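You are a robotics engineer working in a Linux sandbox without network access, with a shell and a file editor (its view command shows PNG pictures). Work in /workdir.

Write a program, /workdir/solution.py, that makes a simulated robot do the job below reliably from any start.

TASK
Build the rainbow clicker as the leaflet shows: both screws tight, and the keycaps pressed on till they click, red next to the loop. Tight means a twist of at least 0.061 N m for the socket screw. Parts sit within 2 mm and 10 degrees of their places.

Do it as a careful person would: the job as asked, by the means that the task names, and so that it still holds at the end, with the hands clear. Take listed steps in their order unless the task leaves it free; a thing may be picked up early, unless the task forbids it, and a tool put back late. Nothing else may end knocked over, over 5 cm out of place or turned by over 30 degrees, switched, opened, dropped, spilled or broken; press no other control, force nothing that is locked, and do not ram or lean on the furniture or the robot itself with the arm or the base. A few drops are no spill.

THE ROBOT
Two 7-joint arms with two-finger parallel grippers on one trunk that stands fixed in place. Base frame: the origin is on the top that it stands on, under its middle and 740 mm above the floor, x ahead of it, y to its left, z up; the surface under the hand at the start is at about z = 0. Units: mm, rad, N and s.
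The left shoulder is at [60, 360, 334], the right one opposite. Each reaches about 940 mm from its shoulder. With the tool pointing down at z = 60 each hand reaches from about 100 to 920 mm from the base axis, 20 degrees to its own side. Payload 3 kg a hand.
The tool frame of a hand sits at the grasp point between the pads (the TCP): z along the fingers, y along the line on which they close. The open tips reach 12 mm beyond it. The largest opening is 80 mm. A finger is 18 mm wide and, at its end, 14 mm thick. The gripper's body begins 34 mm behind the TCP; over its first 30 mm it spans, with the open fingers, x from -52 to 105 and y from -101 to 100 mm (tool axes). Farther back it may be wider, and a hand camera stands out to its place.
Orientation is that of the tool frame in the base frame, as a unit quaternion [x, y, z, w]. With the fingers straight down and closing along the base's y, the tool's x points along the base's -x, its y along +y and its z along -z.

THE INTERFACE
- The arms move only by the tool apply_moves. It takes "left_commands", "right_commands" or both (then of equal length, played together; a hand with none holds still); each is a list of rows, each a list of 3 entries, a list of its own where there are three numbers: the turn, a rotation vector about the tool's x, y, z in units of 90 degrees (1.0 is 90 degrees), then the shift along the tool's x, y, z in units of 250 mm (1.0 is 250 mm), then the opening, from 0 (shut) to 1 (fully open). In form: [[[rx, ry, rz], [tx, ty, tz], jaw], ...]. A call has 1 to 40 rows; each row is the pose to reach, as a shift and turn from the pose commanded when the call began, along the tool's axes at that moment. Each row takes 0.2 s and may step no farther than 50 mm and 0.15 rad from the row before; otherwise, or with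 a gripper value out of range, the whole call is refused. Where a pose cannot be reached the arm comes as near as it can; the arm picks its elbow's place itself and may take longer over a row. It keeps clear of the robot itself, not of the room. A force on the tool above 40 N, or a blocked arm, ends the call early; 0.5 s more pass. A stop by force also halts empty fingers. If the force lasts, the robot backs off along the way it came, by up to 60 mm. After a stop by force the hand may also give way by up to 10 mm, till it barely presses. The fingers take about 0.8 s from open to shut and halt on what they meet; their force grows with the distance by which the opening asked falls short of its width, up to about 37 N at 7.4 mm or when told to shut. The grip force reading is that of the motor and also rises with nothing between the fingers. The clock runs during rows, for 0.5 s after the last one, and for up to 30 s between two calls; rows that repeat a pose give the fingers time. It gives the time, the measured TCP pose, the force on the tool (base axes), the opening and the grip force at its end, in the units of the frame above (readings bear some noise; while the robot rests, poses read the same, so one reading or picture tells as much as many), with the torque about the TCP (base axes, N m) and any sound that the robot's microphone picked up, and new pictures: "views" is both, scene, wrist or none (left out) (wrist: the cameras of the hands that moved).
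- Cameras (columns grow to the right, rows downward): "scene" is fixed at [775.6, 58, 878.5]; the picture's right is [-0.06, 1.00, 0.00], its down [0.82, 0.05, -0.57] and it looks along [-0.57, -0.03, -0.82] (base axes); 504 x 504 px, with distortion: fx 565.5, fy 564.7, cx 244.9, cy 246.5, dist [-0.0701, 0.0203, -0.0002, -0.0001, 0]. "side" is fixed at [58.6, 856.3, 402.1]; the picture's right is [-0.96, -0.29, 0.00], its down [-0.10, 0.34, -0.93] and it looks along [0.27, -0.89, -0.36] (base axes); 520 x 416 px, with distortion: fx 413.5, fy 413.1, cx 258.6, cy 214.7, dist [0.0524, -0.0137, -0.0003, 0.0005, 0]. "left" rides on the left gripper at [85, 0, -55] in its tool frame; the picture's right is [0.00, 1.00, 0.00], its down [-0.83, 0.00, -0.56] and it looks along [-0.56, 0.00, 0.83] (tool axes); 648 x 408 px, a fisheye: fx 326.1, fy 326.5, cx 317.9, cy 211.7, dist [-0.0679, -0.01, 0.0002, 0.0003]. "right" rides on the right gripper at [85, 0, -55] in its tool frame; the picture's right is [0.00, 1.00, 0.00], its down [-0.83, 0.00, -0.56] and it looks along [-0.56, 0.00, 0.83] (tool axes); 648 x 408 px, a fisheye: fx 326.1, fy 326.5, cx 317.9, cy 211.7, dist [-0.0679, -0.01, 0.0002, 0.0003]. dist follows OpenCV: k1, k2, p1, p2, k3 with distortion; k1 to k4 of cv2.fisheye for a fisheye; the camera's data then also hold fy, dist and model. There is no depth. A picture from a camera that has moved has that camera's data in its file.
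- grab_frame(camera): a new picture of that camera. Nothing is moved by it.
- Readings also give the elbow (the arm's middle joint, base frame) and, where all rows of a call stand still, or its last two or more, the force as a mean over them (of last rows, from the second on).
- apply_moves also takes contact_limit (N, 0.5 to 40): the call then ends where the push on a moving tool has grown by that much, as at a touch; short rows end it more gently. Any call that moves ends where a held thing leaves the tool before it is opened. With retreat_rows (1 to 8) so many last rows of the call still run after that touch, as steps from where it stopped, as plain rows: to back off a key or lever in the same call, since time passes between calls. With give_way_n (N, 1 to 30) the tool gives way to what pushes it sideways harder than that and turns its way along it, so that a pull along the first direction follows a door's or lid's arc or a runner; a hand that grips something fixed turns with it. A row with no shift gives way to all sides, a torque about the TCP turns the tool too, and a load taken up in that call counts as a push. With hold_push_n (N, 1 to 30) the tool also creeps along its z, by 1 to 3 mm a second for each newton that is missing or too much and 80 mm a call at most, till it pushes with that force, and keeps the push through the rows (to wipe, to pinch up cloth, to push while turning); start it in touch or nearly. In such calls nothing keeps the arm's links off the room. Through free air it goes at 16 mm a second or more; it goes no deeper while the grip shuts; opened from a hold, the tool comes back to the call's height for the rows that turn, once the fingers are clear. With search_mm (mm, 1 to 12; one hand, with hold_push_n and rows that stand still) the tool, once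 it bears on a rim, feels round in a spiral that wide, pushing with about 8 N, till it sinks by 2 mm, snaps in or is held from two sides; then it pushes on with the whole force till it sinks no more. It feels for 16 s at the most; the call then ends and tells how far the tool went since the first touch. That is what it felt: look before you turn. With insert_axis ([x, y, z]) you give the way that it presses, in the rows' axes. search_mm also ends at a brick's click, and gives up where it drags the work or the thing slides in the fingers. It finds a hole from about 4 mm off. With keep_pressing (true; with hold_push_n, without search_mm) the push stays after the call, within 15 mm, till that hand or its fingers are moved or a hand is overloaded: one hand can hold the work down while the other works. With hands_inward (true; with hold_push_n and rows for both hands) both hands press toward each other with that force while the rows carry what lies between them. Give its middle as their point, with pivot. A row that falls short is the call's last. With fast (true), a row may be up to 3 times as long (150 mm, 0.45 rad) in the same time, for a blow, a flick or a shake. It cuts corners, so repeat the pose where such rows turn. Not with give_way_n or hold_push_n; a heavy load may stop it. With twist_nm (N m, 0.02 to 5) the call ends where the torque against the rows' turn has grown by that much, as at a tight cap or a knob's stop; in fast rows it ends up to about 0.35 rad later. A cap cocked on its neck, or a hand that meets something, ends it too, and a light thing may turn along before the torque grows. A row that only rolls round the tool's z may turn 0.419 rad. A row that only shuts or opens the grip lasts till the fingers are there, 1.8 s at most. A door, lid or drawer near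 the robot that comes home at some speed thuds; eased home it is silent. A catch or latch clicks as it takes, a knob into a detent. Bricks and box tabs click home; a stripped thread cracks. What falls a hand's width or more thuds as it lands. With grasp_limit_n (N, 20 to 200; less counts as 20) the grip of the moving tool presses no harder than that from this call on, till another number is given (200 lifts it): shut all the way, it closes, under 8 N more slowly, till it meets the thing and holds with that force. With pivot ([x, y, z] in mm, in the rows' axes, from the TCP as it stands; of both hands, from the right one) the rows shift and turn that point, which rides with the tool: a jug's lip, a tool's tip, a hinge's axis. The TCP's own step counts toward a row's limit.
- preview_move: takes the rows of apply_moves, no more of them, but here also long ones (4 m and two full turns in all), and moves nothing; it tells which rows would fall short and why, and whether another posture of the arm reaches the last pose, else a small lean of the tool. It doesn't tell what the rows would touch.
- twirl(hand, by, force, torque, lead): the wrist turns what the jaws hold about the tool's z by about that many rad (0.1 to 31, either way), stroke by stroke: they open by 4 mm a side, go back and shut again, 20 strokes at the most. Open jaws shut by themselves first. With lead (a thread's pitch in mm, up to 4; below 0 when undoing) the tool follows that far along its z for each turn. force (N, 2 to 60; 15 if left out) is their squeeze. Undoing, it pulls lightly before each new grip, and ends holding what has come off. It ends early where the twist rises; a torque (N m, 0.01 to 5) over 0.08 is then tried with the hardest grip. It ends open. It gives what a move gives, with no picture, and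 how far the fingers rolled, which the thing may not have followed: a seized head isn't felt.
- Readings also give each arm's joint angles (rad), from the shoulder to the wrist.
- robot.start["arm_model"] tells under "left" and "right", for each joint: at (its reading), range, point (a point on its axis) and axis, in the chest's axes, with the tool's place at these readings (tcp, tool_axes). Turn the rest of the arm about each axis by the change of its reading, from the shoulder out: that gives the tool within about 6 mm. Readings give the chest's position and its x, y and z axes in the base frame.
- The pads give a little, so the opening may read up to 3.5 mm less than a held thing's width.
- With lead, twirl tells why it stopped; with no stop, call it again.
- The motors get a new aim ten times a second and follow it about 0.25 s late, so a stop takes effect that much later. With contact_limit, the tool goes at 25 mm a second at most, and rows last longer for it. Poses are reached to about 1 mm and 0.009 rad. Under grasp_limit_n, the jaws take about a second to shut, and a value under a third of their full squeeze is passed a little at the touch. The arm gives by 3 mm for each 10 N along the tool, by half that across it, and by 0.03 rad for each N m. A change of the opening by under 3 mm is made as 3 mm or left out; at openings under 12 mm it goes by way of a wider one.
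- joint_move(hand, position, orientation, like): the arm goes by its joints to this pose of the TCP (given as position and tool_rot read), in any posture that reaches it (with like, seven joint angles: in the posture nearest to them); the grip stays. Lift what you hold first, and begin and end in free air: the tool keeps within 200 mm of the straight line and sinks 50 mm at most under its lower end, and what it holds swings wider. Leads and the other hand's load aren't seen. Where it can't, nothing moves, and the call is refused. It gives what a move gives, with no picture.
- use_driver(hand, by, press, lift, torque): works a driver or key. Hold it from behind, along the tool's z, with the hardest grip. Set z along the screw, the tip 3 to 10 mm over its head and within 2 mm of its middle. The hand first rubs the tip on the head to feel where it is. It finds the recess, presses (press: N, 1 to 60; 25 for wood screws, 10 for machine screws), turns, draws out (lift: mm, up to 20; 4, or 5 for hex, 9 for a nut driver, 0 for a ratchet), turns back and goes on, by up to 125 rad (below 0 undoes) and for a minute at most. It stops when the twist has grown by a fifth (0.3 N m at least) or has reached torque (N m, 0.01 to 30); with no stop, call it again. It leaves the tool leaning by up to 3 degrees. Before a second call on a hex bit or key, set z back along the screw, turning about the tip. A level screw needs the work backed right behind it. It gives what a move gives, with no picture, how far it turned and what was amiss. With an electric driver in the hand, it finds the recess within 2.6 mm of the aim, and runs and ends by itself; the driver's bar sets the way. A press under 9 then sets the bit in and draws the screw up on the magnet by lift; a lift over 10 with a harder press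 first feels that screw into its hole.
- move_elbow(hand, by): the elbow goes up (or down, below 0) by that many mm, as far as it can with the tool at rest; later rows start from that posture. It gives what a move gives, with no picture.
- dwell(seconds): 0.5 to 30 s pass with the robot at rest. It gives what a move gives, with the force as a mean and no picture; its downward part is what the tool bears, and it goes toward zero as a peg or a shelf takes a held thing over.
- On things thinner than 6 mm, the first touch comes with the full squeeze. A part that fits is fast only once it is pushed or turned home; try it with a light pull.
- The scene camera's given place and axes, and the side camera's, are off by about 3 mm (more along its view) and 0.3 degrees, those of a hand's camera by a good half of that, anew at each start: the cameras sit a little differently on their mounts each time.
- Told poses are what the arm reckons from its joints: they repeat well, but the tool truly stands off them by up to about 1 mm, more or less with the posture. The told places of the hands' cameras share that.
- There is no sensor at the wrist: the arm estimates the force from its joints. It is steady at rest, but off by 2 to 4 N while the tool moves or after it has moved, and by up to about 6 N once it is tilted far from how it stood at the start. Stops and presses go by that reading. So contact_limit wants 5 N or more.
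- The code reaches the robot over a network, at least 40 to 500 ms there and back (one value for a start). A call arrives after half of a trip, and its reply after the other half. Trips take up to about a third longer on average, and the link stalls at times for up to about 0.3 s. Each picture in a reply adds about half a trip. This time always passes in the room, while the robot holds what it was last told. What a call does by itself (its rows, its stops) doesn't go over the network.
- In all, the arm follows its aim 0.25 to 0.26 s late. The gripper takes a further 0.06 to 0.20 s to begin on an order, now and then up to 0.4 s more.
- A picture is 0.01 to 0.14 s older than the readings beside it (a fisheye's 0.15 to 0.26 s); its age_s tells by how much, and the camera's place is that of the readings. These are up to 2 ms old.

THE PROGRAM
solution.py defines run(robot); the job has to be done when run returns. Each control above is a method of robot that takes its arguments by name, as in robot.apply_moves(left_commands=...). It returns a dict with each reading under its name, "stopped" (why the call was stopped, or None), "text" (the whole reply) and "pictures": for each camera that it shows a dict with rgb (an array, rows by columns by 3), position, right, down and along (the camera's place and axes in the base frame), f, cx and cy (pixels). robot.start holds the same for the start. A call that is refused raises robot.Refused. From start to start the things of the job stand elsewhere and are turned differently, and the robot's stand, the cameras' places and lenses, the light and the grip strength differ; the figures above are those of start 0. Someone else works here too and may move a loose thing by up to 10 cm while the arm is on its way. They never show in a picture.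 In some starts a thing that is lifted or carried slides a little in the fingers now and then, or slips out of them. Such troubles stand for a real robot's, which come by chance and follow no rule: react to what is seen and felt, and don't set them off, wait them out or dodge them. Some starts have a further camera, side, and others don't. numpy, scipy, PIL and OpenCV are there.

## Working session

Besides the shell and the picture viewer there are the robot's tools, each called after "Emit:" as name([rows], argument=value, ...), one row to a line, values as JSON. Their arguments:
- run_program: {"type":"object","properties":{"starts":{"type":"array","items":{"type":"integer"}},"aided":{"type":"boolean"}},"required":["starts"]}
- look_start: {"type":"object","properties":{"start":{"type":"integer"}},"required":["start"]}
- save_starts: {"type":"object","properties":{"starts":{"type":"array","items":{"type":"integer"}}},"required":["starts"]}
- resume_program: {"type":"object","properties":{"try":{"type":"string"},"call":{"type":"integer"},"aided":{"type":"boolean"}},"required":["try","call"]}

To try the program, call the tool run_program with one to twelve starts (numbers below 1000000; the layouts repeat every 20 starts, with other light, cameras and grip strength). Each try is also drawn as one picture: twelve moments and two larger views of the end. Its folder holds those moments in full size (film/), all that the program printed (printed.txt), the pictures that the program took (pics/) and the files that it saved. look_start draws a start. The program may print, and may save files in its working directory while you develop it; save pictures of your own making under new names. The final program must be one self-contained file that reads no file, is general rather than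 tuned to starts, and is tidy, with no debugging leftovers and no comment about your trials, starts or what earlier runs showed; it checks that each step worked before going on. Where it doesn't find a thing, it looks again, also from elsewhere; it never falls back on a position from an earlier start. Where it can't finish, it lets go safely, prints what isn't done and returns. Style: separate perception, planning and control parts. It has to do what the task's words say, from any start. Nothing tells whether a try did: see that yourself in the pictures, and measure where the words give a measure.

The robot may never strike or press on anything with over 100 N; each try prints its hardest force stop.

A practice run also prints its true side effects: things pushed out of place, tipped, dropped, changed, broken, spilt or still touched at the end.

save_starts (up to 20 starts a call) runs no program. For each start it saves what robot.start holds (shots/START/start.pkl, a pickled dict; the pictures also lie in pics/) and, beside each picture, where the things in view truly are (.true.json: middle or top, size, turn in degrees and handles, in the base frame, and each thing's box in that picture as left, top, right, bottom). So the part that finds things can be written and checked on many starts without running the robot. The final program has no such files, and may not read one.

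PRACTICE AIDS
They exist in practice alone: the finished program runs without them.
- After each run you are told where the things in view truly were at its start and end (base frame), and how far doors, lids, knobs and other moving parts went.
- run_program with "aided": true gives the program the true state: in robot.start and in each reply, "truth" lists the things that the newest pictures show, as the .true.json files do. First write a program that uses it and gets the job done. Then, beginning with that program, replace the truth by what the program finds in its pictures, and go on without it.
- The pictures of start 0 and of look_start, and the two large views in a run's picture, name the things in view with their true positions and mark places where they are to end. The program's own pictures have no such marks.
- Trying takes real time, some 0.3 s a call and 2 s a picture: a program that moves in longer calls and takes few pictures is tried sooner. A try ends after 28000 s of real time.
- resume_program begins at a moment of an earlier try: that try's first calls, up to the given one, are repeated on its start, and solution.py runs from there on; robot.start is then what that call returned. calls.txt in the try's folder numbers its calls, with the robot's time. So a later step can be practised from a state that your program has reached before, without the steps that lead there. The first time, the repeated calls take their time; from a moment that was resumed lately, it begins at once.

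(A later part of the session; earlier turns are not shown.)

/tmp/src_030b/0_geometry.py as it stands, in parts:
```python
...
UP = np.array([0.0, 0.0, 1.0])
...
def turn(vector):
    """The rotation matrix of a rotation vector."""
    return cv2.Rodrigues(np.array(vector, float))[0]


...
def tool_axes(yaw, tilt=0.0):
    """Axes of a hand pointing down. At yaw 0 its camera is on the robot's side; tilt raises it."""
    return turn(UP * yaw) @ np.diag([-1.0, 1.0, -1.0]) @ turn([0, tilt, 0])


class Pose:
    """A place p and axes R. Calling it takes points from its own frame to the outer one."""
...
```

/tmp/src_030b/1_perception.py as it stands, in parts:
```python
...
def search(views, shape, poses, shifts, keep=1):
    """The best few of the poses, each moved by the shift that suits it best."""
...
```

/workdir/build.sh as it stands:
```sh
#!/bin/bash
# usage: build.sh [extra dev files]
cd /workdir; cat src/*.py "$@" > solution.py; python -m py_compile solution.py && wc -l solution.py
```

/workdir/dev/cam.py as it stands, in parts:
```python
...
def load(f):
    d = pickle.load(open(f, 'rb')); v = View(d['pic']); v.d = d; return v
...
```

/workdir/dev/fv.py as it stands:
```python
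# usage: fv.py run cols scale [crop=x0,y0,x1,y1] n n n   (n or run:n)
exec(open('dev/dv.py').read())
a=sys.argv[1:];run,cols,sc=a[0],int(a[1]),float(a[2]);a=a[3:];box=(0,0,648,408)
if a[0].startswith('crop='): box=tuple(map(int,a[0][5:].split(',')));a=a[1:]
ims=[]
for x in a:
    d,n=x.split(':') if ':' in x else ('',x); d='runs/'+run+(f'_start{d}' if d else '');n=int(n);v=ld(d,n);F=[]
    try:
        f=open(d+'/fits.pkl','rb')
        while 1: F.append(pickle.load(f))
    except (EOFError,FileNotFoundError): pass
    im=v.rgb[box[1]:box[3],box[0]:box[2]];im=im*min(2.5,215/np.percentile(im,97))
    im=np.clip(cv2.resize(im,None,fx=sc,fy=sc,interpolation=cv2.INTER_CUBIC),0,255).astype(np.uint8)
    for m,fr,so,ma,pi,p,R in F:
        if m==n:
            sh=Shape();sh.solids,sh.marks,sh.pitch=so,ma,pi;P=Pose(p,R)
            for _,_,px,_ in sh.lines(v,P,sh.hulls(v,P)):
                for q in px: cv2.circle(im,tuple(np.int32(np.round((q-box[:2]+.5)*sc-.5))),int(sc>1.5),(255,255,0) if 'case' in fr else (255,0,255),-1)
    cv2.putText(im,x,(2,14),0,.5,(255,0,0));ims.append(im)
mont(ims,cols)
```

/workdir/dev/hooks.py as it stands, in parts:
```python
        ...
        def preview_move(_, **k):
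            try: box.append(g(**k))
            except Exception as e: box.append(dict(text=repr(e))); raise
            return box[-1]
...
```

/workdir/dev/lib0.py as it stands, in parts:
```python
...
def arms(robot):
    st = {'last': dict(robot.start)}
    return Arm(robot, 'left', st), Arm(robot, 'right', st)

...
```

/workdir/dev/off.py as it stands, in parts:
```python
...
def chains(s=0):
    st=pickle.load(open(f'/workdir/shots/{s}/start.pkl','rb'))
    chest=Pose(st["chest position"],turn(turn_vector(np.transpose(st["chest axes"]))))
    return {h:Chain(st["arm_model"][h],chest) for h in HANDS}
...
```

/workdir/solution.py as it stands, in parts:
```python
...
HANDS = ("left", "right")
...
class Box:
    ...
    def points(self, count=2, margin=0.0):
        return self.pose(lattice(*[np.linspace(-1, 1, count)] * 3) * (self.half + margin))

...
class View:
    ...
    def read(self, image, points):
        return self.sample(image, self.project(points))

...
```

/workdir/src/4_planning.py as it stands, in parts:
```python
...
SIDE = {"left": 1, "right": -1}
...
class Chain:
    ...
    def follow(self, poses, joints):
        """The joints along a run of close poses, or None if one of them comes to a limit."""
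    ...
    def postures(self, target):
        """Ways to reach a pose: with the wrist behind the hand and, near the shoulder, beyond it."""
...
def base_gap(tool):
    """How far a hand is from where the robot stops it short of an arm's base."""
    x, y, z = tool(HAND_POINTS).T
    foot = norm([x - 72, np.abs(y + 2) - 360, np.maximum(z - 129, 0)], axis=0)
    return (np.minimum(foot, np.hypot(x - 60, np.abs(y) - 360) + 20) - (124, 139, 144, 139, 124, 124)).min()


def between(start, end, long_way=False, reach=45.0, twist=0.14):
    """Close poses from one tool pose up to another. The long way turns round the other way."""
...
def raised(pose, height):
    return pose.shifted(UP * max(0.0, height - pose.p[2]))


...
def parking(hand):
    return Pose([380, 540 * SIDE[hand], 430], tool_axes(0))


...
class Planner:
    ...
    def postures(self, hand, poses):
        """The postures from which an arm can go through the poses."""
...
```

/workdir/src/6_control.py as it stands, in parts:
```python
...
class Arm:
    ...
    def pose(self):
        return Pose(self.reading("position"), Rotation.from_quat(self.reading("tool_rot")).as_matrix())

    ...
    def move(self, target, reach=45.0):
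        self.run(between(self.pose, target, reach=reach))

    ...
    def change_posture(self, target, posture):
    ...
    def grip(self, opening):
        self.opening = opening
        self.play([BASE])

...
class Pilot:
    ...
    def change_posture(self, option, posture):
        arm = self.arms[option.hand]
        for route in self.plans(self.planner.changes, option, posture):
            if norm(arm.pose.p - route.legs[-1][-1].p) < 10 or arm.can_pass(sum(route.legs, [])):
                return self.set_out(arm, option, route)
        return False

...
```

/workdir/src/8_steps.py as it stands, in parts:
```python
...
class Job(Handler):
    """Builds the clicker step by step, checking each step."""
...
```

View /workdir/pics/a.png

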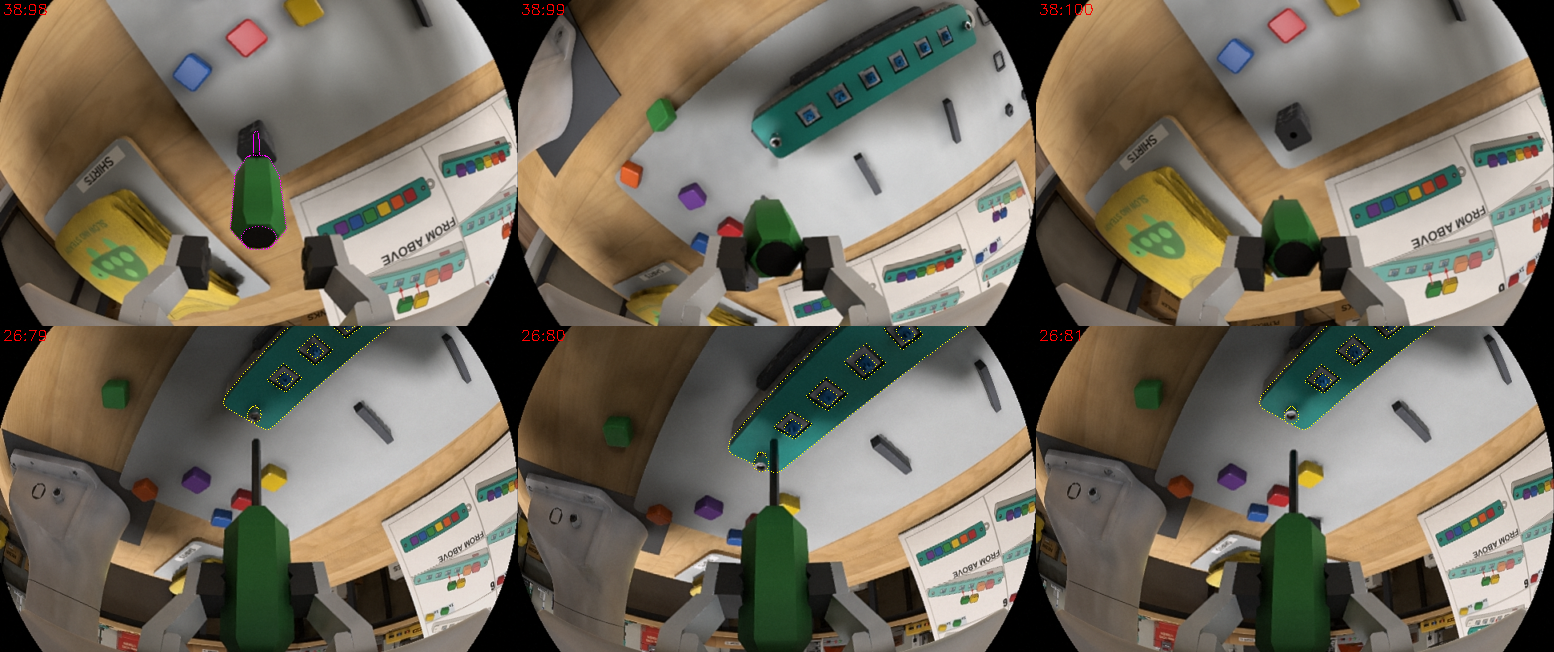

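```bash
cd /workdir && awk '/STEP 16/{f=1} f' runs/037_start39/log.txt | grep -v "see the\|elbow" | cut -c1-170 | head -34; echo ------; awk '/STEP 14/{f=1} f' runs/037_start26/log.txt | grep -v "elbow" | cut -c1-170 | head -44
```

```text
1449.8 STEP 16 fit_cap green keycap real 1814
1459.3   fit green keycap [130, 131] [ 158.46 -117.31    3.24] y-126.6 t25.3 s0.78 False TRUE [ 0.2  0.2 -1.1] y140.0 t21
1479.2   fit green keycap [130, 131, 132] [ 157.84 -118.25    2.57] y-126.6 t18.4 s0.79 False TRUE [ 0.2  0.2 -0.7] y140.0 t21
1482.9   fit green keycap [130, 131, 132, 133] [ 158.4  -118.11    2.84] y-126.5 t25.1 s0.75 False TRUE [ 0.4  0.1 -0.7] y140.0 t21
1482.9 SETBACK found no way to take the green keycap v133
1487.1   take get at the green keycap left c144 [ 153.76 -120.38   18.24] y-36.5 t162.8 [ 1.1  0.5  0.3  2.2 -0.6  0.7 -1.9] cpu0.0
1488.0     pick v134 d [-0.21  0.22 -0.  ] [-0.6  0.7  2. ] ag0.76 es0.60 TRUE [ 0.4 -0.1 -0.7] y140.0 t21
1492.2     grip 21.4 [-0.3  0.3 -1. ] 27.7
1500.0    STOP left the held thing left the tool thud [-1.6  0.2 -0.4] 0.0
1500.0 SETBACK the left arm was stopped: stopped in row 12 (left hand): the held thing left the tool; the commanded pose is now the measured one v134
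1547.2   fit green keycap [145, 146] [460.38 -56.04  -3.17] y35.8 t0.0 s0.72 True TRUE [-0.4  0.  -0.3] y-54.0 t180
1547.2 SETBACK found no way to take the green keycap v146
1555.1   take get at the green keycap right c133 [459.74 -56.28  12.3 ] y20.8 t150.0 [-1.7 -0.7  2.4  2.5 -0.5 -0.5 -2.1] cpu0.2
1556.0     pick v147 d [-0.07 -0.01  0.  ] [-0.   0.   0.2] ag0.69 es0.60 TRUE [-0.3  0.1 -0.3] y-54.0 t180
1560.5     grip 21.4 [-0.1 -1.6  0.4] 27.8
1568.9    STOP right the held thing left the tool None [1.2 0.7 0.3] 0.0
1568.9 SETBACK the right arm was stopped: stopped in row 10 (right hand): the held thing left the tool; the commanded pose is now the measured one v147
1577.8   fit green keycap [148, 149] [414.78 -60.04   3.6 ] y20.2 t53.1 s0.70 False TRUE [-0.9 -0.   0.5] y106.0 t131
1586.9   fit green keycap [148, 149, 150] [414.96 -60.62   3.5 ] y106.3 t52.1 s0.70 False TRUE [-0.8 -0.1  0.5] y106.0 t131
1595.2   fit green keycap [148, 149, 150, 151] [414.84 -60.07   3.85] y19.9 t53.1 s0.64 False TRUE [-1.   0.2  0.2] y106.0 t131
1595.2 SETBACK found no way to take the green keycap v151
1600.1   take get at the green keycap right c124 [421.21 -59.76  16.09] y-163.3 t149.5 [-1.9 -0.7  2.5  2.1  0.7  1.1 -0.2] cpu0.0
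1601.0     pick v152 d [-0.28 -0.18  0.  ] [-1.7  0.2  1.3] ag0.82 es0.77 TRUE [-1.1 -0.2  0.2] y106.0 t131
1609.0     grip 21.4 [-0.3  0.5 -0.6] 28.5
1622.8   take lay the green keycap down right c14 [ 347.44 -115.77   20.55] y60.0 t165.0 [-1.8 -0.3  2.6  2.6  0.2  0.5 -3.6] cpu3.4
1626.0     press 4 went 4.1 to 14.47 [-0.1  0.3  0.6] 21.4
1643.2   fit green keycap [153, 154] [ 346.4  -119.37    4.83] y60.9 t0.0 s0.90 True TRUE [-0.4  1.4 -0.3] y-30.0 t180
1647.1   take take the green keycap right c4 [ 346.4  -119.37   19.83] y-29.1 t180.0 [-1.9 -0.3  2.7  2.7  0.7  0.2 -2.4] cpu0.4
1647.9     pick v155 d [-0.65  0.   -0.  ] [-0.   0.  -1.9] ag0.94 es0.85 TRUE [ 0.2  1.1 -0.3] y-30.0 t180
1652.2     grip 21.4 [-0.7  0.9  0.7] 27.9
1656.1   take bring the green keycap to its place right c-9 [236.1    6.94  46.8 ] y-94.9 t179.8 [-0.9 -0.4  2.2  2.6  0.9  0.4 -1. ] cpu0.0
1657.0     fit_hold v156 d [-0.38 -0.54 -0.  ] [-0. -0.  0.] ag0.08 es0.41 TRUE [ 0.1 -0.3 -0.4] y-95.0 t180
1657.0     measure_case v156 d [ 0.18  0.34 -0.  ] [ 0.   0.  -0.2] ag0.66 es0.73 
1668.0     click False at 44.97
------
1412.9 STEP 14 fit_cap orange keycap real 1862
1417.8   take see the orange keycap right c19 [ 142.   -173.26   71.15] y-90.0 t120.0 [ 1.4  0.3 -0.   2.6 -0.2  1.2 -0.1] cpu0.6
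1434.2    change True 15s
1435.7   take see the orange keycap right c2 [ 187.   -222.45   64.4 ] y-90.0 t165.0 [ 0.7  0.3  0.5  2.7  2.5 -0.4 -2.9] cpu1.3
1436.8   fit orange keycap [91, 92] [ 140.37 -255.74    8.45] y52.5 t0.0 s0.87 True TRUE [-0.4 -0.3  0. ] y52.0 t0
1436.8 SETBACK found no way to take the orange keycap v92
1458.1    POSTURE right False [ 1.54 -0.41 -0.81  2.15 -2.6  -0.4  -0.69] [ 1.58  0.29 -0.81  2.85 -2.68 -0.39 -0.61] [ 1.54 -0.41 -0.81  2.15 -2.6  -0.4  -0.69]
1458.1    change False 21s
1477.4    POSTURE right False [ 0.23  0.29  0.85  1.86  2.63 -0.39  0.65] [ 0.25  0.29  0.81  2.85  2.68 -0.39  0.61] [ 0.22  0.3   0.86  2.36  2.63 -0.39  0.66]
1477.4    change False 19s
1477.4    preview no right [ 140.42 -255.6    22.93] y67.5 t165.0 9 row 7: robot's body; short by 17.0 mm and 0.035 rad; no clear postu
1498.1    POSTURE right False [ 1.51 -0.39 -0.79  2.15 -2.55 -0.4  -0.74] [ 1.57  0.3  -0.81  2.84 -2.68 -0.4  -0.61] [ 1.51 -0.39 -0.79  2.15 -2.55 -0.4  -0.74]
1498.1    change False 21s
1517.7    POSTURE right False [ 0.23  0.3   0.84  1.84  2.65 -0.4   0.64] [ 0.26  0.29  0.81  2.84  2.68 -0.4   0.61] [ 0.23  0.3   0.84  2.35  2.64 -0.4   0.65]
1517.7    change False 20s
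1529.8    change True 12s
1531.2    preview no left [ 143.13 -252.15   22.93] y52.5 t165.0 12 row 11: robot's body; short by 11.0 mm and 0.035 rad; no clear post
1544.5    POSTURE right False [ 0.43  0.26  0.73  1.87  2.63 -0.38  0.49] [ 0.47  0.26  0.69  2.86  2.67 -0.38  0.44] [ 0.43  0.26  0.74  2.37  2.62 -0.38  0.5 ]
1544.5    change False 13s
1566.0    POSTURE right False [ 1.79  0.32 -0.94  1.86 -2.66 -0.38 -0.81] [ 1.77  0.31 -0.93  2.86 -2.69 -0.38 -0.78] [ 1.78  0.31 -0.93  2.36 -2.68 -0.37 -0.79]
1566.0    change False 22s
1578.8    change True 13s
1587.9    change True 22s
1587.9    preview no left [ 143.13 -252.15   22.93] y52.5 t165.0 9 row 7: robot's body; short by 13.0 mm and 0.0 rad; no clear posture
1587.9    preview no left [ 143.13 -252.15   22.93] y52.5 t165.0 16 row 14: robot's body; short by 19.0 mm and 0.0 rad; no clear postur
1587.9    preview no left [ 143.13 -252.15   22.93] y52.5 t165.0 13 row 12: robot's body; short by 19.0 mm and 0.0 rad; no clear postur
1606.1    POSTURE right False [ 1.52 -0.39 -0.79  2.14 -2.59 -0.41 -0.7 ] [ 1.57  0.3  -0.8   2.83 -2.68 -0.4  -0.61] [ 1.52 -0.39 -0.79  2.14 -2.59 -0.41 -0.7 ]
1606.1    change False 18s
1625.5    POSTURE right False [ 0.25  0.3   0.81  1.84  2.66 -0.4   0.62] [ 0.26  0.3   0.8   2.83  2.68 -0.4   0.61] [ 0.24  0.3   0.82  2.34  2.66 -0.39  0.63]
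1625.5    change False 19s
1637.0    change True 12s
1638.5    preview no left [ 143.96 -252.99   22.93] y37.5 t165.0 12 row 11: robot's body; short by 15.0 mm and 0.035 rad; no clear post
1638.5    preview no left [ 145.13 -249.54   22.93] y52.5 t165.0 12 row 11: robot's body; short by 8.0 mm and 0.017 rad; no clear postu
1649.6    POSTURE right False [ 1.32 -0.43 -0.67  2.15 -2.6  -0.39 -0.52] [ 1.36  0.27 -0.69  2.85 -2.67 -0.39 -0.45] [ 1.32 -0.43 -0.67  2.15 -2.6  -0.39 -0.52]
1649.6    change False 11s
1669.2    POSTURE right False [ 0.03  0.32  0.95  1.86  2.63 -0.38  0.83] [ 0.06  0.32  0.92  2.84  2.68 -0.39  0.78] [ 0.04  0.32  0.95  2.36  2.63 -0.38  0.83]
1669.2    change False 20s
1677.6    POSTURE right False [ 0.44  0.27  0.73  1.85  2.64 -0.39  0.47] [ 0.47  0.27  0.69  2.85  2.67 -0.39  0.45] [ 0.42  0.27  0.74  2.36  2.64 -0.39  0.48]
1677.6    change False 8s
1699.1    POSTURE right False [ 1.77  0.32 -0.92  1.84 -2.66 -0.39 -0.8 ] [ 1.77  0.32 -0.92  2.84 -2.68 -0.39 -0.78] [ 1.77  0.32 -0.92  2.35 -2.69 -0.39 -0.77]
1699.1    change False 22s
1699.1    preview no right [ 146.57 -250.99   22.93] y37.5 t165.0 11 row 9: robot's body; short by 8.0 mm and 0.017 rad; no clear postur
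1713.6    change True 14s
1715.0    preview no left [ 142.1  -251.56   22.93] y67.5 t165.0 12 row 11: robot's body; short by 14.0 mm and 0.035 rad; no clear post
```

```bash
cd /workdir && grep -i "refus" runs/037_start26/calls.txt | head -5 | cut -c1-400; grep -c . runs/037_start26/calls.txt; tail -3 runs/037_start26/calls.txt | cut -c1-300; ls dev runs/03[1-6]*; grep -rh "no clear posture" runs/03[1-6]*/*.txt | head -3 | cut -c1-600;  python dev/fv.py 037 4 2 crop=220,80,420,300 39:146 39:153 39:154 39:155 39:156 39:148 39:131 39:127
```

```text
1342
1340 2388.5 s apply_moves
1341 2389.2 s preview_move
1342 2395.3 s apply_moves
dev:
ba.py
cam.py
census.pkl
census.py
dv.py
ed.py
fv.py
g.sh
hooks.py
kit.py
lib0.py
mont.py
off.py
rs.py
sm.py
sp.py
t.sh
t1.py
t2.py
t_census.py
t_fit.py
t_plan.py
t_shape.py
t_survey.py
t_sweep.py
x_inspect.py
x_self.py

runs/031_start13:
calls.txt
film
film.png
printed.txt
solution.py

runs/032_start13:
calls.txt
film
film.png
printed.txt
solution.py

runs/033_start13:
calls.txt
film
film.png
printed.txt
solution.py

runs/034_start29:
calls.txt
film
film.png
pics
printed.txt
self.pkl
solution.py

runs/034_start49:
calls.txt
film
film.png
pics
printed.txt
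self.pkl
solution.py

runs/034_start69:
calls.txt
film
film.png
pics
printed.txt
self.pkl
solution.py

runs/034_start9:
calls.txt
film
film.png
pics
printed.txt
self.pkl
solution.py

runs/035_start9:
calls.txt
edge.pkl
film
film.png
printed.txt
solution.py

runs/036_start6:
calls.txt
film
film.png
log.txt
printed.txt
s6.pkl
s7.pkl
solution.py
```

View /workdir/pics/a.png

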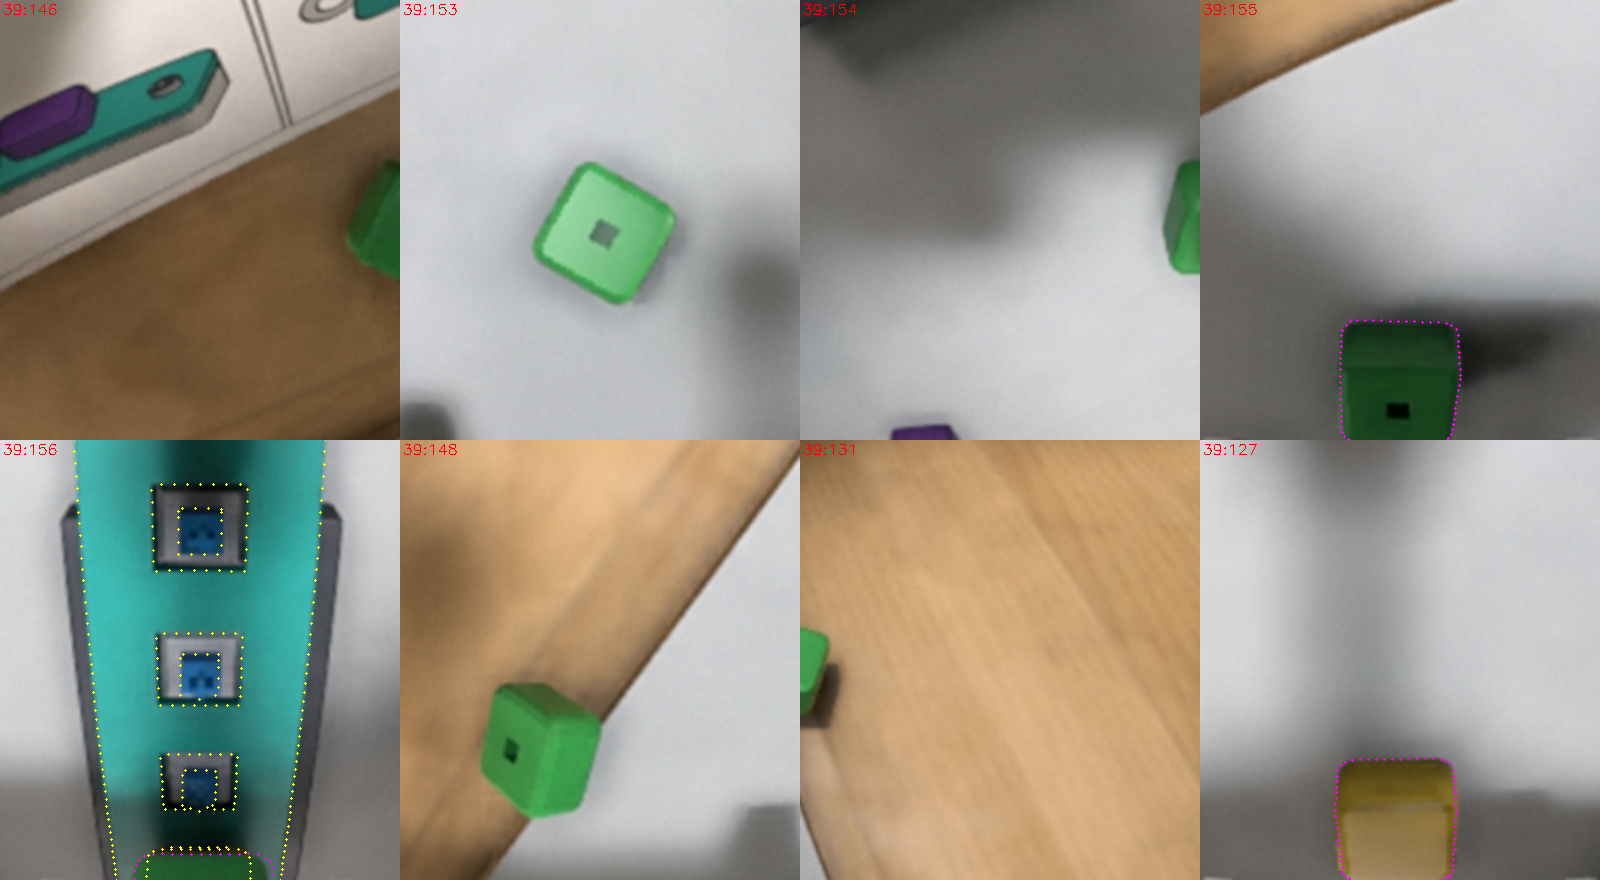

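```bash
cd /workdir && cat dev/x_self.py | head -50; cat dev/off.py; cat dev/t_plan.py; awk '/STEP 6/{f=1} f' runs/037_start30/log.txt | grep -v "elbow" | cut -c1-170 | head -14;  awk '/STEP 6/{f=1} f' runs/037_start33/log.txt | grep -v "elbow" | cut -c1-170 | head -10
```

```text
import pickle, time
def run(robot):
    np.set_printoptions(precision=2, suppress=True, linewidth=200)
    j = Job(robot); t0 = time.time()
    rng = np.random.default_rng(int(abs(robot.start['left_position'][0]) * 10 + robot.start['right_position'][2] * 1e5))
    for arm in j.arms.values():
        above = raised(arm.pose, 345); arm.follow([between(arm.pose, above), between(above, parking(arm.hand))])
        arm.change_posture(parking(arm.hand), next(j.chains[arm.hand].postures(parking(arm.hand))))
    hand = HANDS[rng.integers(2)]; arm, ch = j.arms[hand], j.chains[hand]; home = arm.joints
    def go(q):
        q0 = arm.joints
        for x in np.linspace(q0, q, int(np.abs(q - q0)[:6].max() / 0.9) + 2)[1:]:
            if not arm.change_posture(ch.forward(x)[0], x): return False
        return True
    data = []; moves = []
    while time.time() - t0 < 480:
        a = rng.uniform(-2.4, 1.5) * SIDE[hand]; r = rng.uniform(150, 340)
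        pose = Pose([60 + r * np.cos(a), 360 * SIDE[hand] + r * np.sin(a), rng.uniform(70, 200)], tool_axes(rng.uniform(-3.14, 3.14), rng.choice([0, 0, .3, .5, .8, 1])))
        if base_gap(pose) < 5 or (abs(pose.p[1]) < 220 and pose.p[0] < 200): continue
        qs = list(ch.postures(pose))
        if not qs: continue
        q = qs[rng.integers(len(qs))]
        q = ch.solve(pose, q + rng.normal(0, .5) * np.array([-1, 0, 1, 0, 0, 0, 0]), 30)
        if q is None or ch.spare(q) < .05: continue
        up = q - 0.8 * np.eye(7)[1]
        try:
            ok = go(up) and go(q); moves.append((q, ok, arm.joints))
            if ok:
                for k in range(25):
                    d = unit(rng.normal(size=3) + unit(ch.points[0] * [1, 1, 0] - arm.pose.p)) * rng.uniform(40, 170); w = rng.normal(size=3) * [.25, .25, .7] * rng.integers(2)
                    steps = [Pose(d @ arm.pose.R * s, turn(w * s)) for s in np.arange(1, 25) / 24]
                    r = robot.preview_move(**arm.rows(steps))
                    data.append((hand, arm.joints, arm.pose.p, arm.pose.R, d, w, r['text']))
            go(arm.joints - 0.8 * np.eye(7)[1]); go(home)
        except Bump as e:
            with suppress(Bump): go(arm.joints - 0.8 * np.eye(7)[1]); go(home)
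    pickle.dump((data, moves, robot.start['arm_model'], robot.start['chest position'], robot.start['chest axes']), open('self.pkl', 'wb')); print(len(data), len(moves))
exec(open('/workdir/dev/dv.py').read())
sys.path.insert(0,'/workdir/dev')
from census import census
def chains(s=0):
    st=pickle.load(open(f'/workdir/shots/{s}/start.pkl','rb'))
    chest=Pose(st["chest position"],turn(turn_vector(np.transpose(st["chest axes"]))))
    return {h:Chain(st["arm_model"][h],chest) for h in HANDS}
KINDS={k.name:k for k in [SWITCH,SCREW,TOP_PLATE,DRIVER]+CAPS}
def dec(x):
    if isinstance(x,tuple) and x[0]=='K': return KINDS[x[1]]
    if isinstance(x,tuple) and x[0]=='O': o=object.__new__(globals()[x[1]]); vars(o).update({k:dec(v) for k,v in x[2].items()}); return o
    return [dec(v) for v in x] if isinstance(x,list) else x
def P(p): return f"{p.p.round()} y{p.yaw/DEG:.0f} t{p.tilt/DEG:.0f}" if p else None
def synth(s):
    T=census()[s];by=lambda n:[t for t in T if n in t['name']]
    d=by('top plate')[0];kit=Pose([*d['centre'][:2],d['centre'][2]+3],leaning(d['yaw']*DEG))@Pose(-PLATE_REST);tb=kit.p[2]-8
    L=by('leaflet');lf=Pose([*kit([0,270,0])[:2],tb],leaning(0,LEAFLET_LEAN))
    if L:
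        R=leaning(wrap(L[0]['yaw']*DEG,np.pi/2),LEAFLET_LEAN);lf=Pose(np.array(L[0]['centre'])-R[:,2]*152,R)
    cl=[Box(Pose([*t['centre'][:2],0]),(-90,-90,tb),(90,90,70),3) for t in by('shirt')][:2]
    w=World(kit,lf,cl);w.parts=[Part(TOP_PLATE,kit@Pose(PLATE_REST),measured=True,flat=True),Part(DRIVER,w.holder,measured=True,flat=True)]
    for nm,ks in(('key switch',[SWITCH]*6),('socket screw',[SCREW]*2),('keycap',CAPS)):
        for t,k in zip(by(nm),ks):
            c=np.array(t['centre']);mid=UP*(k.corners[:,2].max()/2);best=[]
            for h in np.arange(0,360,90 if t['tilt'] in(0,80,100,123,92) else 15):
                R=leaning((t['yaw']+h)*DEG,t['tilt']*DEG,-h*DEG);p=Pose(c-R@mid,R)
                best.append((min(0,Boxes(w.floors+w.fixtures).gap(Boxes(k.boxes(BASE)),p)+1.5),-h,p))
            p=max(best,key=lambda b:b[:2])[2];flat=min(abs(t['tilt']-r) for r in k.rests)<2
            if flat: p=k.standing(p,w.floor(c))
            w.parts.append(Part(k,p,1,True,flat))
    return w,Handling(Planner(chains(s),w))
import os
exec(open('/workdir/dev/off.py').read())
def best(H,opts):
    b=(np.inf,None)
    for o in sorted(opts,key=lambda o:o.cost):
        if o.cost>b[0]: break
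        c=H.least_cost([o])
        if c<b[0]: b=(c,o)
    return b
for s in map(int,sys.argv[1:]):
    w,H=synth(s);out=[]
    for x in SCREW_HOLES:
        t=time.time();f=H.fees(DRIVER,partial(H.strokes,[x,0,DRIVEN_TIP]));t=time.time()-t;c,o=best(H,H.final_grasps(w.parts[1],f))
        if not o: out.append('NONE');continue
        c2,o2=best(H,H.strokes([x,0,DRIVEN_TIP],o.hand,Part(DRIVER,None,held=o.poses[1].inverse@w.holder)))
        out.append(f'{o.hand[0]} t{180-o.poses[1].tilt/DEG:.0f} c{c:.0f} n{len(o2.poses)-2} c{c2:.0f} {t:.0f}s |')
    if os.environ.get('DRV'): print(s,*out,flush=True);continue
    for p in sorted(w.parts[2:],key=lambda p:([SWITCH,SCREW].index(p.kind) if p.kind in(SWITCH,SCREW) else 2,-np.hypot(p.place[0]-60,abs(p.place[1])-360))):
        if not p.ready or H.least_cost(H.final_grasps(p,{(h,p.kind.holds[0]):0 for h in HANDS}))>80:
            t=time.time();c,o=best(H,list(itertools.islice(H.interim_grasps(p),30)));t=time.time()-t
            if c>200 or t>8: out.append(f"\n    {p.kind.name[-6:]}{p.place[:2].round()}t{p.pose.tilt/DEG:.0f} c{c:.0f} "+(f"{o.hand[0]} t{180-o.poses[1].tilt/DEG:.0f} {o.poses[1].inverse(p.place).round()}" if o else '')+f" {t:.0f}s")
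        w.parts.remove(p)
    print(s,*out,flush=True)
 530.6 STEP 6 build_in switch real 563
 533.0   take see the switch left c19 [211.37 236.35  55.87] y120.0 t120.0 [-1.1 -0.8  2.1  2.6  0.5  1.3 -0.6] cpu0.3
 538.5   take see the switch left c20 [210.15 403.93  55.87] y-150.0 t120.0 [-2.4 -0.6  2.2  2.7  0.6  1.3 -0.4] cpu0.1
 539.3   fit switch [67, 68] [169.44 309.34  -7.82] y15.2 t0.0 s0.75 True TRUE [-0.4 -0.3 -0.5] y-73.0 t0
 539.3 SETBACK found no way to take the switch v68
 547.9    preview no right [166.14 295.1   11.04] y-29.8 t151.0 13 row 12: robot's body; short by 4.0 mm and 0.017 rad; no clear postu
 547.9    preview no right [166.14 295.1   11.04] y-29.8 t151.0 13 row 12: robot's body; short by 4.0 mm and 0.017 rad; no clear postu
 561.1    change True 13s
 561.1    preview no right [166.14 295.1   11.04] y-29.8 t151.0 9 row 7: robot's body; short by 8.0 mm and 0.0 rad; no clear posture 
 561.1    preview no right [166.14 295.1   11.04] y-29.8 t151.0 16 row 14: robot's body; short by 11.0 mm and 0.0 rad; no clear postur
 561.1    preview no right [166.14 295.1   11.04] y-29.8 t151.0 13 row 12: robot's body; short by 11.0 mm and 0.0 rad; no clear postur
 562.4    change True 1s
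 562.4    preview no right [166.14 295.1   11.04] y-29.8 t151.0 9 row 7: robot's body; short by 8.0 mm and 0.0 rad; no clear posture 
 562.4    preview no right [166.14 295.1   11.04] y-29.8 t151.0 16 row 14: robot's body; short by 13.0 mm and 0.0 rad; no clear postur
 323.6 STEP 6 build_in switch real 350
 327.1   take see the switch left c19 [143.37 190.35  56.65] y120.0 t120.0 [ 1.1  0.3 -0.   2.6  0.1  1.2 -0. ] cpu0.4
 330.3   take see the switch left c26 [184.74 325.    56.65] y180.0 t120.0 [ 0.7  0.3 -0.5  2.8  0.3  1.1 -0.1] cpu0.1
 331.0   fit switch [46, 47] [102.17 262.18  -7.05] y23.3 t0.0 s0.54 True TRUE [-0.2 -0.2 -0.2] y23.0 t0
 331.0 SETBACK found no way to take the switch v47
 331.0    preview no left [103.62 258.81  15.48] y113.3 t123.0 17 row 15: robot's body; short by 27.0 mm and 0.0 rad; no clear postur
 331.0    preview no left [103.62 258.81  15.48] y113.3 t123.0 19 row 17: robot's body; short by 26.0 mm and 0.0 rad; no clear postur
 331.0    preview no left [103.62 258.81  15.48] y113.3 t123.0 14 row 13: robot's body; short by 7.0 mm and 0.0 rad; no clear posture
 331.0    preview no left [103.62 258.81  15.48] y113.3 t123.0 17 row 15: robot's body; short by 27.0 mm and 0.0 rad; no clear postur
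 331.0    preview no left [103.62 258.81  15.48] y113.3 t123.0 19 row 17: robot's body; short by 26.0 mm and 0.0 rad; no clear postur
```

```bash
cd /workdir && python - <<'E'
exec(open('/workdir/dev/off.py').read())
for s in (0,1,2,6,9,10,13):
    c=chains(s); print(s,[ (c[h].points[0].round(1), c[h].axes[0].round(3)) for h in HANDS])
d=pickle.load(open('runs/035_start9/edge.pkl','rb')); print(type(d),len(d)); print(d[0] if len(d)>5 else d[0][0])
data=pickle.load(open('runs/034_start9/self.pkl','rb'))[0]
import re,collections
C=collections.Counter(re.sub(r'-?[\d.]+','N',x[-1]) for x in data)
for k,v in C.most_common(12): print(v,k[:600])
E
tail -32 runs/035_start9/solution.py
```

```text
0 [(array([ 60. , 360. , 333.9]), array([ 0.,  0., -1.])), (array([  60.2, -360. ,  333.9]), array([0., 0., 1.]))]
1 [(array([ 60. , 359.8, 334. ]), array([ 0.,  0., -1.])), (array([  60. , -360.2,  334. ]), array([0., 0., 1.]))]
2 [(array([ 59.8, 360.1, 334.2]), array([ 0.,  0., -1.])), (array([  60. , -359.9,  334.2]), array([0., 0., 1.]))]
6 [(array([ 59.7, 360. , 334. ]), array([ 0.,  0., -1.])), (array([  59.9, -360. ,  334. ]), array([0., 0., 1.]))]
9 [(array([ 60.1, 359.9, 334.4]), array([ 0.,  0., -1.])), (array([  60.1, -360.1,  334.4]), array([0., 0., 1.]))]
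10 [(array([ 60.2, 359.9, 334. ]), array([ 0.,  0., -1.])), (array([  60.2, -360.1,  334. ]), array([0., 0., 1.]))]
13 [(array([ 60. , 360.1, 334. ]), array([ 0.,  0., -1.])), (array([  60. , -359.9,  334. ]), array([0., 0., 1.]))]
<class 'list'> 101
(0, 0, 0.9, 15, 122.5, "the arm would meet the robot's body", 25, 80.0)
575 every row is in reach
8 right hand would fall short: row N, N, N, N, N, N (row N: the arm would meet the robot's body; short by N mm and N rad; no clear posture reaches the last pose from here; it does with the tool turned by [N, N, N] rad about the base axes)
8 right hand would fall short: row N, N, N, N, N, N, N, N, N, N (row N: the arm would meet the robot's body; short by N mm and N rad; no clear posture reaches the last pose from here; it does with the tool turned by [N, N, N] rad about the base axes)
7 right hand would fall short: row N, N (row N: the arm would meet the robot's body; short by N mm and N rad; no clear posture reaches the last pose from here; it does with the tool turned by [N, N, N] rad about the base axes)
7 right hand would fall short: row N, N, N, N (row N: the arm would meet the robot's body; short by N mm and N rad; no clear posture reaches the last pose from here; it does with the tool turned by [N, N, N] rad about the base axes)
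7 right hand would fall short: row N, N, N (row N: the arm would meet the robot's body; short by N mm and N rad; no clear posture reaches the last pose from here; it does with the tool turned by [N, N, N] rad about the base axes)
6 right hand would fall short: row N, N, N, N, N, N, N (row N: joint N, N at its end (N is at the shoulder); short by N mm and N rad; another posture of the arm reaches the last pose)
6 right hand would fall short: row N, N, N, N, N, N, N, N, N, N, N, N, N, N, N (row N: the arm would meet the robot's body; short by N mm and N rad; no clear posture reaches the last pose from here; it does with the tool turned by [N, N, N] rad about the base axes)
6 right hand would fall short: row N, N, N, N, N, N, N, N, N, N, N, N, N, N (row N: the arm would meet the robot's body; short by N mm and N rad; no clear posture reaches the last pose from here; it does with the tool turned by [N, N, N] rad about the base axes)
6 right hand would fall short: row N, N, N, N, N, N, N, N, N, N, N, N, N, N, N, N, N (row N: the arm would meet the robot's body; short by N mm and N rad; no clear posture reaches the last pose from here; it does with the tool turned by [N, N, N] rad about the base axes)
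5 right hand would fall short: row N, N, N, N, N, N, N, N, N, N (row N: joint N, N at its end (N is at the shoulder); short by N mm and N rad; another posture of the arm reaches the last pose)
5 right hand would fall short: row N, N, N, N, N, N, N, N, N, N, N, N (row N: the arm would meet the robot's body; short by N mm and N rad; no clear posture reaches the last pose from here; it does with the tool turned by [N, N, N] rad about the base axes)
            print("The clicker is built.")
        except Setback as setback:
            print(f"Gave up: {setback}. Not done: {', '.join(name for name, _ in steps)}.")
        try:
            self.attempt(self.withdraw, patience=6)
        except Setback as setback:
            print(f"The hands are not clear: {setback}.")


def run(robot):
    Job(robot).build()
import re, pickle
def run(robot):
    np.set_printoptions(precision=2, suppress=True, linewidth=200)
    j = Job(robot); arm = j.arms['left']; out = []
    arm.move(Pose([400, 360, 200], tool_axes(0, 0.6)))
    def edge(phi, yaw, tilt, z, r0=200):
        poses = [Pose([60 + r * np.cos(phi), 360 + r * np.sin(phi), z], tool_axes(phi + yaw, tilt)) for r in np.r_[330, r0 - 3.5 * np.arange(39)]]
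        t = robot.preview_move(**arm.rows([arm.pose.inverse @ p for p in poses]))['text']
        m = re.search(r'\(row (\d+): ([^;]*); short by ([\d.]+)', t)
        if not m: return 'ok'
        r = r0 - 3.5 * (int(m[1]) - 2) + float(m[3]); out.append((phi, yaw, tilt, z, r, m[2], int(m[1]), arm.width))
        return f"{r:.0f}" + ('' if 'body' in m[2] else 'j') + ('!' if int(m[1]) < 3 else '')
    for real, asked in ((80, 80), (80, 20), (20, 20), (20, 80)):
        arm.grip(real); arm.opening = asked
        print(real, asked, [edge(0, yaw, 0.9, 15) for yaw in (0, 0.4, -0.4)])
    arm.grip(24)
    for z in (10, 30, 60, 100):
        print(z, [edge(phi * DEG, 0, 0.9, z) for phi in (-90, -60, -45, -30, -15, 0, 15, 30, 45, 60, 90)])
    for tilt in (0.3, 0.5, 0.65, 0.8, 1.0):
        print(tilt, [[edge(phi * DEG, yaw, tilt, 15, 230) for yaw in (0, 0.5, -0.5)] for phi in (-50, 0, 30)])
    pickle.dump(out, open('edge.pkl', 'wb'))
```

```bash
cd /workdir && cp -r src /tmp/src_037 && cat > dev/x_edge.py <<'E'
import re, pickle, time
def run(robot):
    j = Job(robot); out = []; t0 = time.time()
    rng = np.random.default_rng(int(abs(robot.start['left_position'][0]) * 10 + robot.start['right_position'][2] * 1e5 + robot.start['pictures']['scene']['f'] * 1e3))
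    for arm in j.arms.values():
        above = raised(arm.pose, 345); arm.follow([between(arm.pose, above), between(above, parking(arm.hand))])
        arm.change_posture(parking(arm.hand), next(j.chains[arm.hand].postures(parking(arm.hand))))
    for k, hand in enumerate(HANDS):
        arm, ch = j.arms[hand], j.chains[hand]; arm.grip(24)
        for m, own in enumerate((True, False)):
            side = SIDE[hand] * (1 if own else -1)
            arm.move(Pose([400, 300 * side, 330], tool_axes(0, 0.6)) if own else Pose([330, 100 * side, 330], tool_axes(0, 0.2)))
            while time.time() - t0 < 20 + 260 * k + (90 if own else 260):
                phi = rng.uniform(-1.7, 1.2 if own else 0.3) * side
                yaw = rng.normal(0, .5) if own else rng.uniform(-3.14, 3.14)
                tilt = rng.uniform(0.5, 1.1) if own else rng.uniform(-0.55, 1.0)
                roll = rng.choice([0, 1]) * rng.uniform(-.4, .4); z = rng.choice([rng.uniform(5, 30), rng.uniform(5, 130)])
                R = turn(UP * (phi + yaw)) @ turn([roll, 0, 0]) @ tool_axes(0, tilt)
                at = lambda r: Pose([60 + r * np.cos(phi), 360 * side + r * np.sin(phi), z], R)
                rs = np.arange(320, 40, -2.0); g = np.array([base_gap(at(r)) for r in rs]); r0 = rs[np.argmax(g < 0)] + 36
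                lead = between(arm.pose, at(r0 + 25), reach=60, twist=0.3); lead = lead[::-(len(lead) // 8 + 1)][::-1]
                poses = lead + [at(r0 - 2 * i) for i in range(31)]
                tr = ch.follow(between(arm.pose, at(r0 + 25), reach=60, twist=0.3) + [at(r0), at(r0 - 36)], arm.joints)
                if not tr: continue
                try: t = robot.preview_move(**arm.rows([arm.pose.inverse @ p for p in poses]))['text']
                except robot.Refused: continue
                rows = re.search(r'short: row ([\d, ]+)', t); rows = [int(x) - 1 - len(lead) for x in rows[1].replace(',', ' ').split()] if rows else []
                out.append(dict(hand=hand, side=side, phi=phi, yaw=yaw, tilt=tilt, roll=roll, z=z, r0=r0, rows=rows, text=t, R=R, q=tr[-1]))
        arm.move(parking(hand))
    pickle.dump(out, open('edge.pkl', 'wb')); print(len(out))
E
./build.sh dev/x_edge.py
```

```text
2476 solution.py
```

Emit:
run_program(starts=[9,29,49], aided=true)

```text
start 9: the program ran to its end; ended at 355 s after 983 calls; force stops 0; side effects: none; picture: runs/038_start9/film.png
truly, at the start (base frame, mm): key switch middle [210.0, 134.0, 13.0], turned 1.0 degrees; key switch middle [148.0, 272.0, 5.0], turned -83.0 degrees; key switch middle [252.0, 196.0, 13.0], turned -45.0 degrees; key switch middle [454.0, 217.0, 5.0], turned 3.0 degrees; key switch middle [417.0, 48.0, 13.0], turned 102.0 degrees; key switch middle [219.0, 187.0, 13.0], turned 101.0 degrees; top plate middle [343.0, 21.0, 16.0], turned -91.0 degrees; keycap middle [316.0, -179.0, 10.0], turned -81.0 degrees; keycap middle [237.0, -266.0, 2.0], turned -54.0 degrees; keycap middle [316.0, -134.0, 10.0], turned -88.0 degrees; keycap middle [229.0, -137.0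, 10.0], turned 156.0 degrees; keycap middle [306.0, -242.0, 10.0], turned -141.0 degrees; keycap middle [172.0, -152.0, 2.0], turned -25.0 degrees; socket screw middle [360.0, 211.0, 7.0], turned 105.0 degrees; socket screw middle [420.0, 171.0, 7.0], turned 136.0 degrees; hex screwdriver middle [385.0, -214.0, 56.0], turned -91.0 degrees
truly, at the end (base frame, mm): key switch middle [210.0, 134.0, 13.0], turned 1.0 degrees; key switch middle [148.0, 272.0, 5.0], turned -83.0 degrees; key switch middle [252.0, 196.0, 13.0], turned -45.0 degrees; key switch middle [454.0, 217.0, 5.0], turned 3.0 degrees; key switch middle [417.0, 48.0, 13.0], turned 102.0 degrees; key switch middle [219.0, 187.0, 13.0], turned 101.0 degrees; top plate middle [343.0, 21.0, 16.0], turned -91.0 degrees; keycap middle [316.0, -179.0, 10.0], turned -81.0 degrees; keycap middle [237.0, -266.0, 2.0], turned -54.0 degrees; keycap middle [316.0, -134.0, 10.0], turned -88.0 degrees; keycap middle [229.0, -137.0, 10.0], turned 156.0 degrees; keycap middle [306.0, -242.0, 10.0], turned -141.0 degrees; keycap middle [172.0, -152.0, 2.0], turned -25.0 degrees; socket screw middle [360.0, 211.0, 7.0], turned 105.0 degrees; socket screw middle [420.0, 171.0, 7.0], turned 136.0 degrees; yellow t-shirt middle [448.0, 457.0, 29.0], its own corners (two of the hem, then the upper outer ends) [[453.0, 391.0, -3.0], [449.0, 440.0, -3.0], [548.0, 489.0, -3.0], [374.0, 404.0, -3.0]], the middle of its top edge [462.0, 535.0, -2.0], 19% lying open
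971

start 29: the program ran to its end; ended at 359 s after 978 calls; force stops 0; side effects: none; picture: runs/038_start29/film.png
truly, at the start (base frame, mm): key switch middle [210.0, 134.0, 13.0], turned 1.0 degrees; key switch middle [148.0, 272.0, 5.0], turned -83.0 degrees; key switch middle [252.0, 196.0, 13.0], turned -45.0 degrees; key switch middle [454.0, 217.0, 5.0], turned 3.0 degrees; key switch middle [417.0, 48.0, 13.0], turned 102.0 degrees; key switch middle [219.0, 187.0, 13.0], turned 101.0 degrees; top plate middle [343.0, 21.0, 15.0], turned -91.0 degrees; keycap middle [316.0, -179.0, 10.0], turned -81.0 degrees; keycap middle [237.0, -266.0, 2.0], turned -54.0 degrees; keycap middle [316.0, -134.0, 10.0], turned -88.0 degrees; keycap middle [229.0, -137.0, 10.0], turned 156.0 degrees; keycap middle [306.0, -242.0, 10.0], turned -141.0 degrees; keycap middle [172.0, -152.0, 2.0], turned -25.0 degrees; socket screw middle [360.0, 211.0, 7.0], turned 105.0 degrees; socket screw middle [420.0, 171.0, 7.0], turned 136.0 degrees; clicker leaflet middle [597.0, 7.0, 128.0], turned -87.0 degrees
truly, at the end (base frame, mm): key switch middle [210.0, 134.0, 13.0], turned 1.0 degrees; key switch middle [148.0, 272.0, 5.0], turned -83.0 degrees; key switch middle [252.0, 196.0, 13.0], turned -45.0 degrees; key switch middle [454.0, 217.0, 5.0], turned 3.0 degrees; key switch middle [417.0, 48.0, 13.0], turned 102.0 degrees; key switch middle [219.0, 187.0, 13.0], turned 101.0 degrees; top plate middle [343.0, 21.0, 15.0], turned -91.0 degrees; keycap middle [316.0, -179.0, 10.0], turned -81.0 degrees; keycap middle [237.0, -266.0, 2.0], turned -54.0 degrees; keycap middle [316.0, -134.0, 10.0], turned -88.0 degrees; keycap middle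 [229.0, -137.0, 10.0], turned 156.0 degrees; keycap middle [306.0, -242.0, 10.0], turned -141.0 degrees; keycap middle [172.0, -152.0, 2.0], turned -25.0 degrees; socket screw middle [360.0, 211.0, 7.0], turned 105.0 degrees; socket screw middle [420.0, 171.0, 7.0], turned 136.0 degrees; yellow t-shirt middle [448.0, 457.0, 29.0], its own corners (two of the hem, then the upper outer ends) [[453.0, 391.0, -3.0], [449.0, 440.0, -3.0], [548.0, 489.0, -4.0], [374.0, 404.0, -4.0]], the middle of its top edge [462.0, 535.0, -3.0], 19% lying open
966

start 49: the program ran to its end; ended at 406 s after 922 calls; force stops 0; side effects: none; picture: runs/038_start49/film.png
truly, at the start (base frame, mm): key switch middle [210.0, 134.0, 15.0], turned 1.0 degrees; key switch middle [148.0, 272.0, 7.0], turned -83.0 degrees; key switch middle [252.0, 196.0, 15.0], turned -45.0 degrees; key switch middle [454.0, 217.0, 7.0], turned 3.0 degrees; key switch middle [417.0, 48.0, 15.0], turned 102.0 degrees; key switch middle [219.0, 187.0, 15.0], turned 101.0 degrees; top plate middle [343.0, 21.0, 17.0], turned -91.0 degrees; keycap middle [316.0, -179.0, 12.0], turned -81.0 degrees; keycap middle [237.0, -266.0, 4.0], turned -54.0 degrees; keycap middle [316.0, -134.0, 12.0], turned -88.0 degrees; keycap middle [229.0, -137.0, 12.0], turned 156.0 degrees; keycap middle [306.0, -242.0, 12.0], turned -141.0 degrees; keycap middle [172.0, -152.0, 4.0], turned -25.0 degrees; socket screw middle [360.0, 211.0, 9.0], turned 105.0 degrees; socket screw middle [420.0, 171.0, 9.0], turned 136.0 degrees; hex screwdriver middle [385.0, -214.0, 58.0], turned -91.0 degrees
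truly, at the end (base frame, mm): key switch middle [210.0, 134.0, 15.0], turned 1.0 degrees; key switch middle [148.0, 272.0, 7.0], turned -83.0 degrees; key switch middle [252.0, 196.0, 15.0], turned -45.0 degrees; key switch middle [454.0, 217.0, 7.0], turned 3.0 degrees; key switch middle [417.0, 48.0, 15.0], turned 102.0 degrees; key switch middle [219.0, 187.0, 15.0], turned 101.0 degrees; top plate middle [343.0, 21.0, 17.0], turned -91.0 degrees; keycap middle [316.0, -179.0, 12.0], turned -81.0 degrees; keycap middle [237.0, -266.0, 4.0], turned -54.0 degrees; keycap middle [316.0, -134.0, 12.0], turned -88.0 degrees; keycap middle [229.0, -137.0, 12.0], turned 156.0 degrees; keycap middle [306.0, -242.0, 12.0], turned -141.0 degrees; keycap middle [172.0, -152.0, 4.0], turned -25.0 degrees; socket screw middle [360.0, 211.0, 9.0], turned 105.0 degrees; socket screw middle [420.0, 171.0, 9.0], turned 136.0 degrees; yellow t-shirt middle [448.0, 457.0, 31.0], its own corners (two of the hem, then the upper outer ends) [[453.0, 391.0, -1.0], [449.0, 440.0, -1.0], [548.0, 489.0, -2.0], [374.0, 404.0, -1.0]], the middle of its top edge [462.0, 535.0, -1.0], 19% lying open
910
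```

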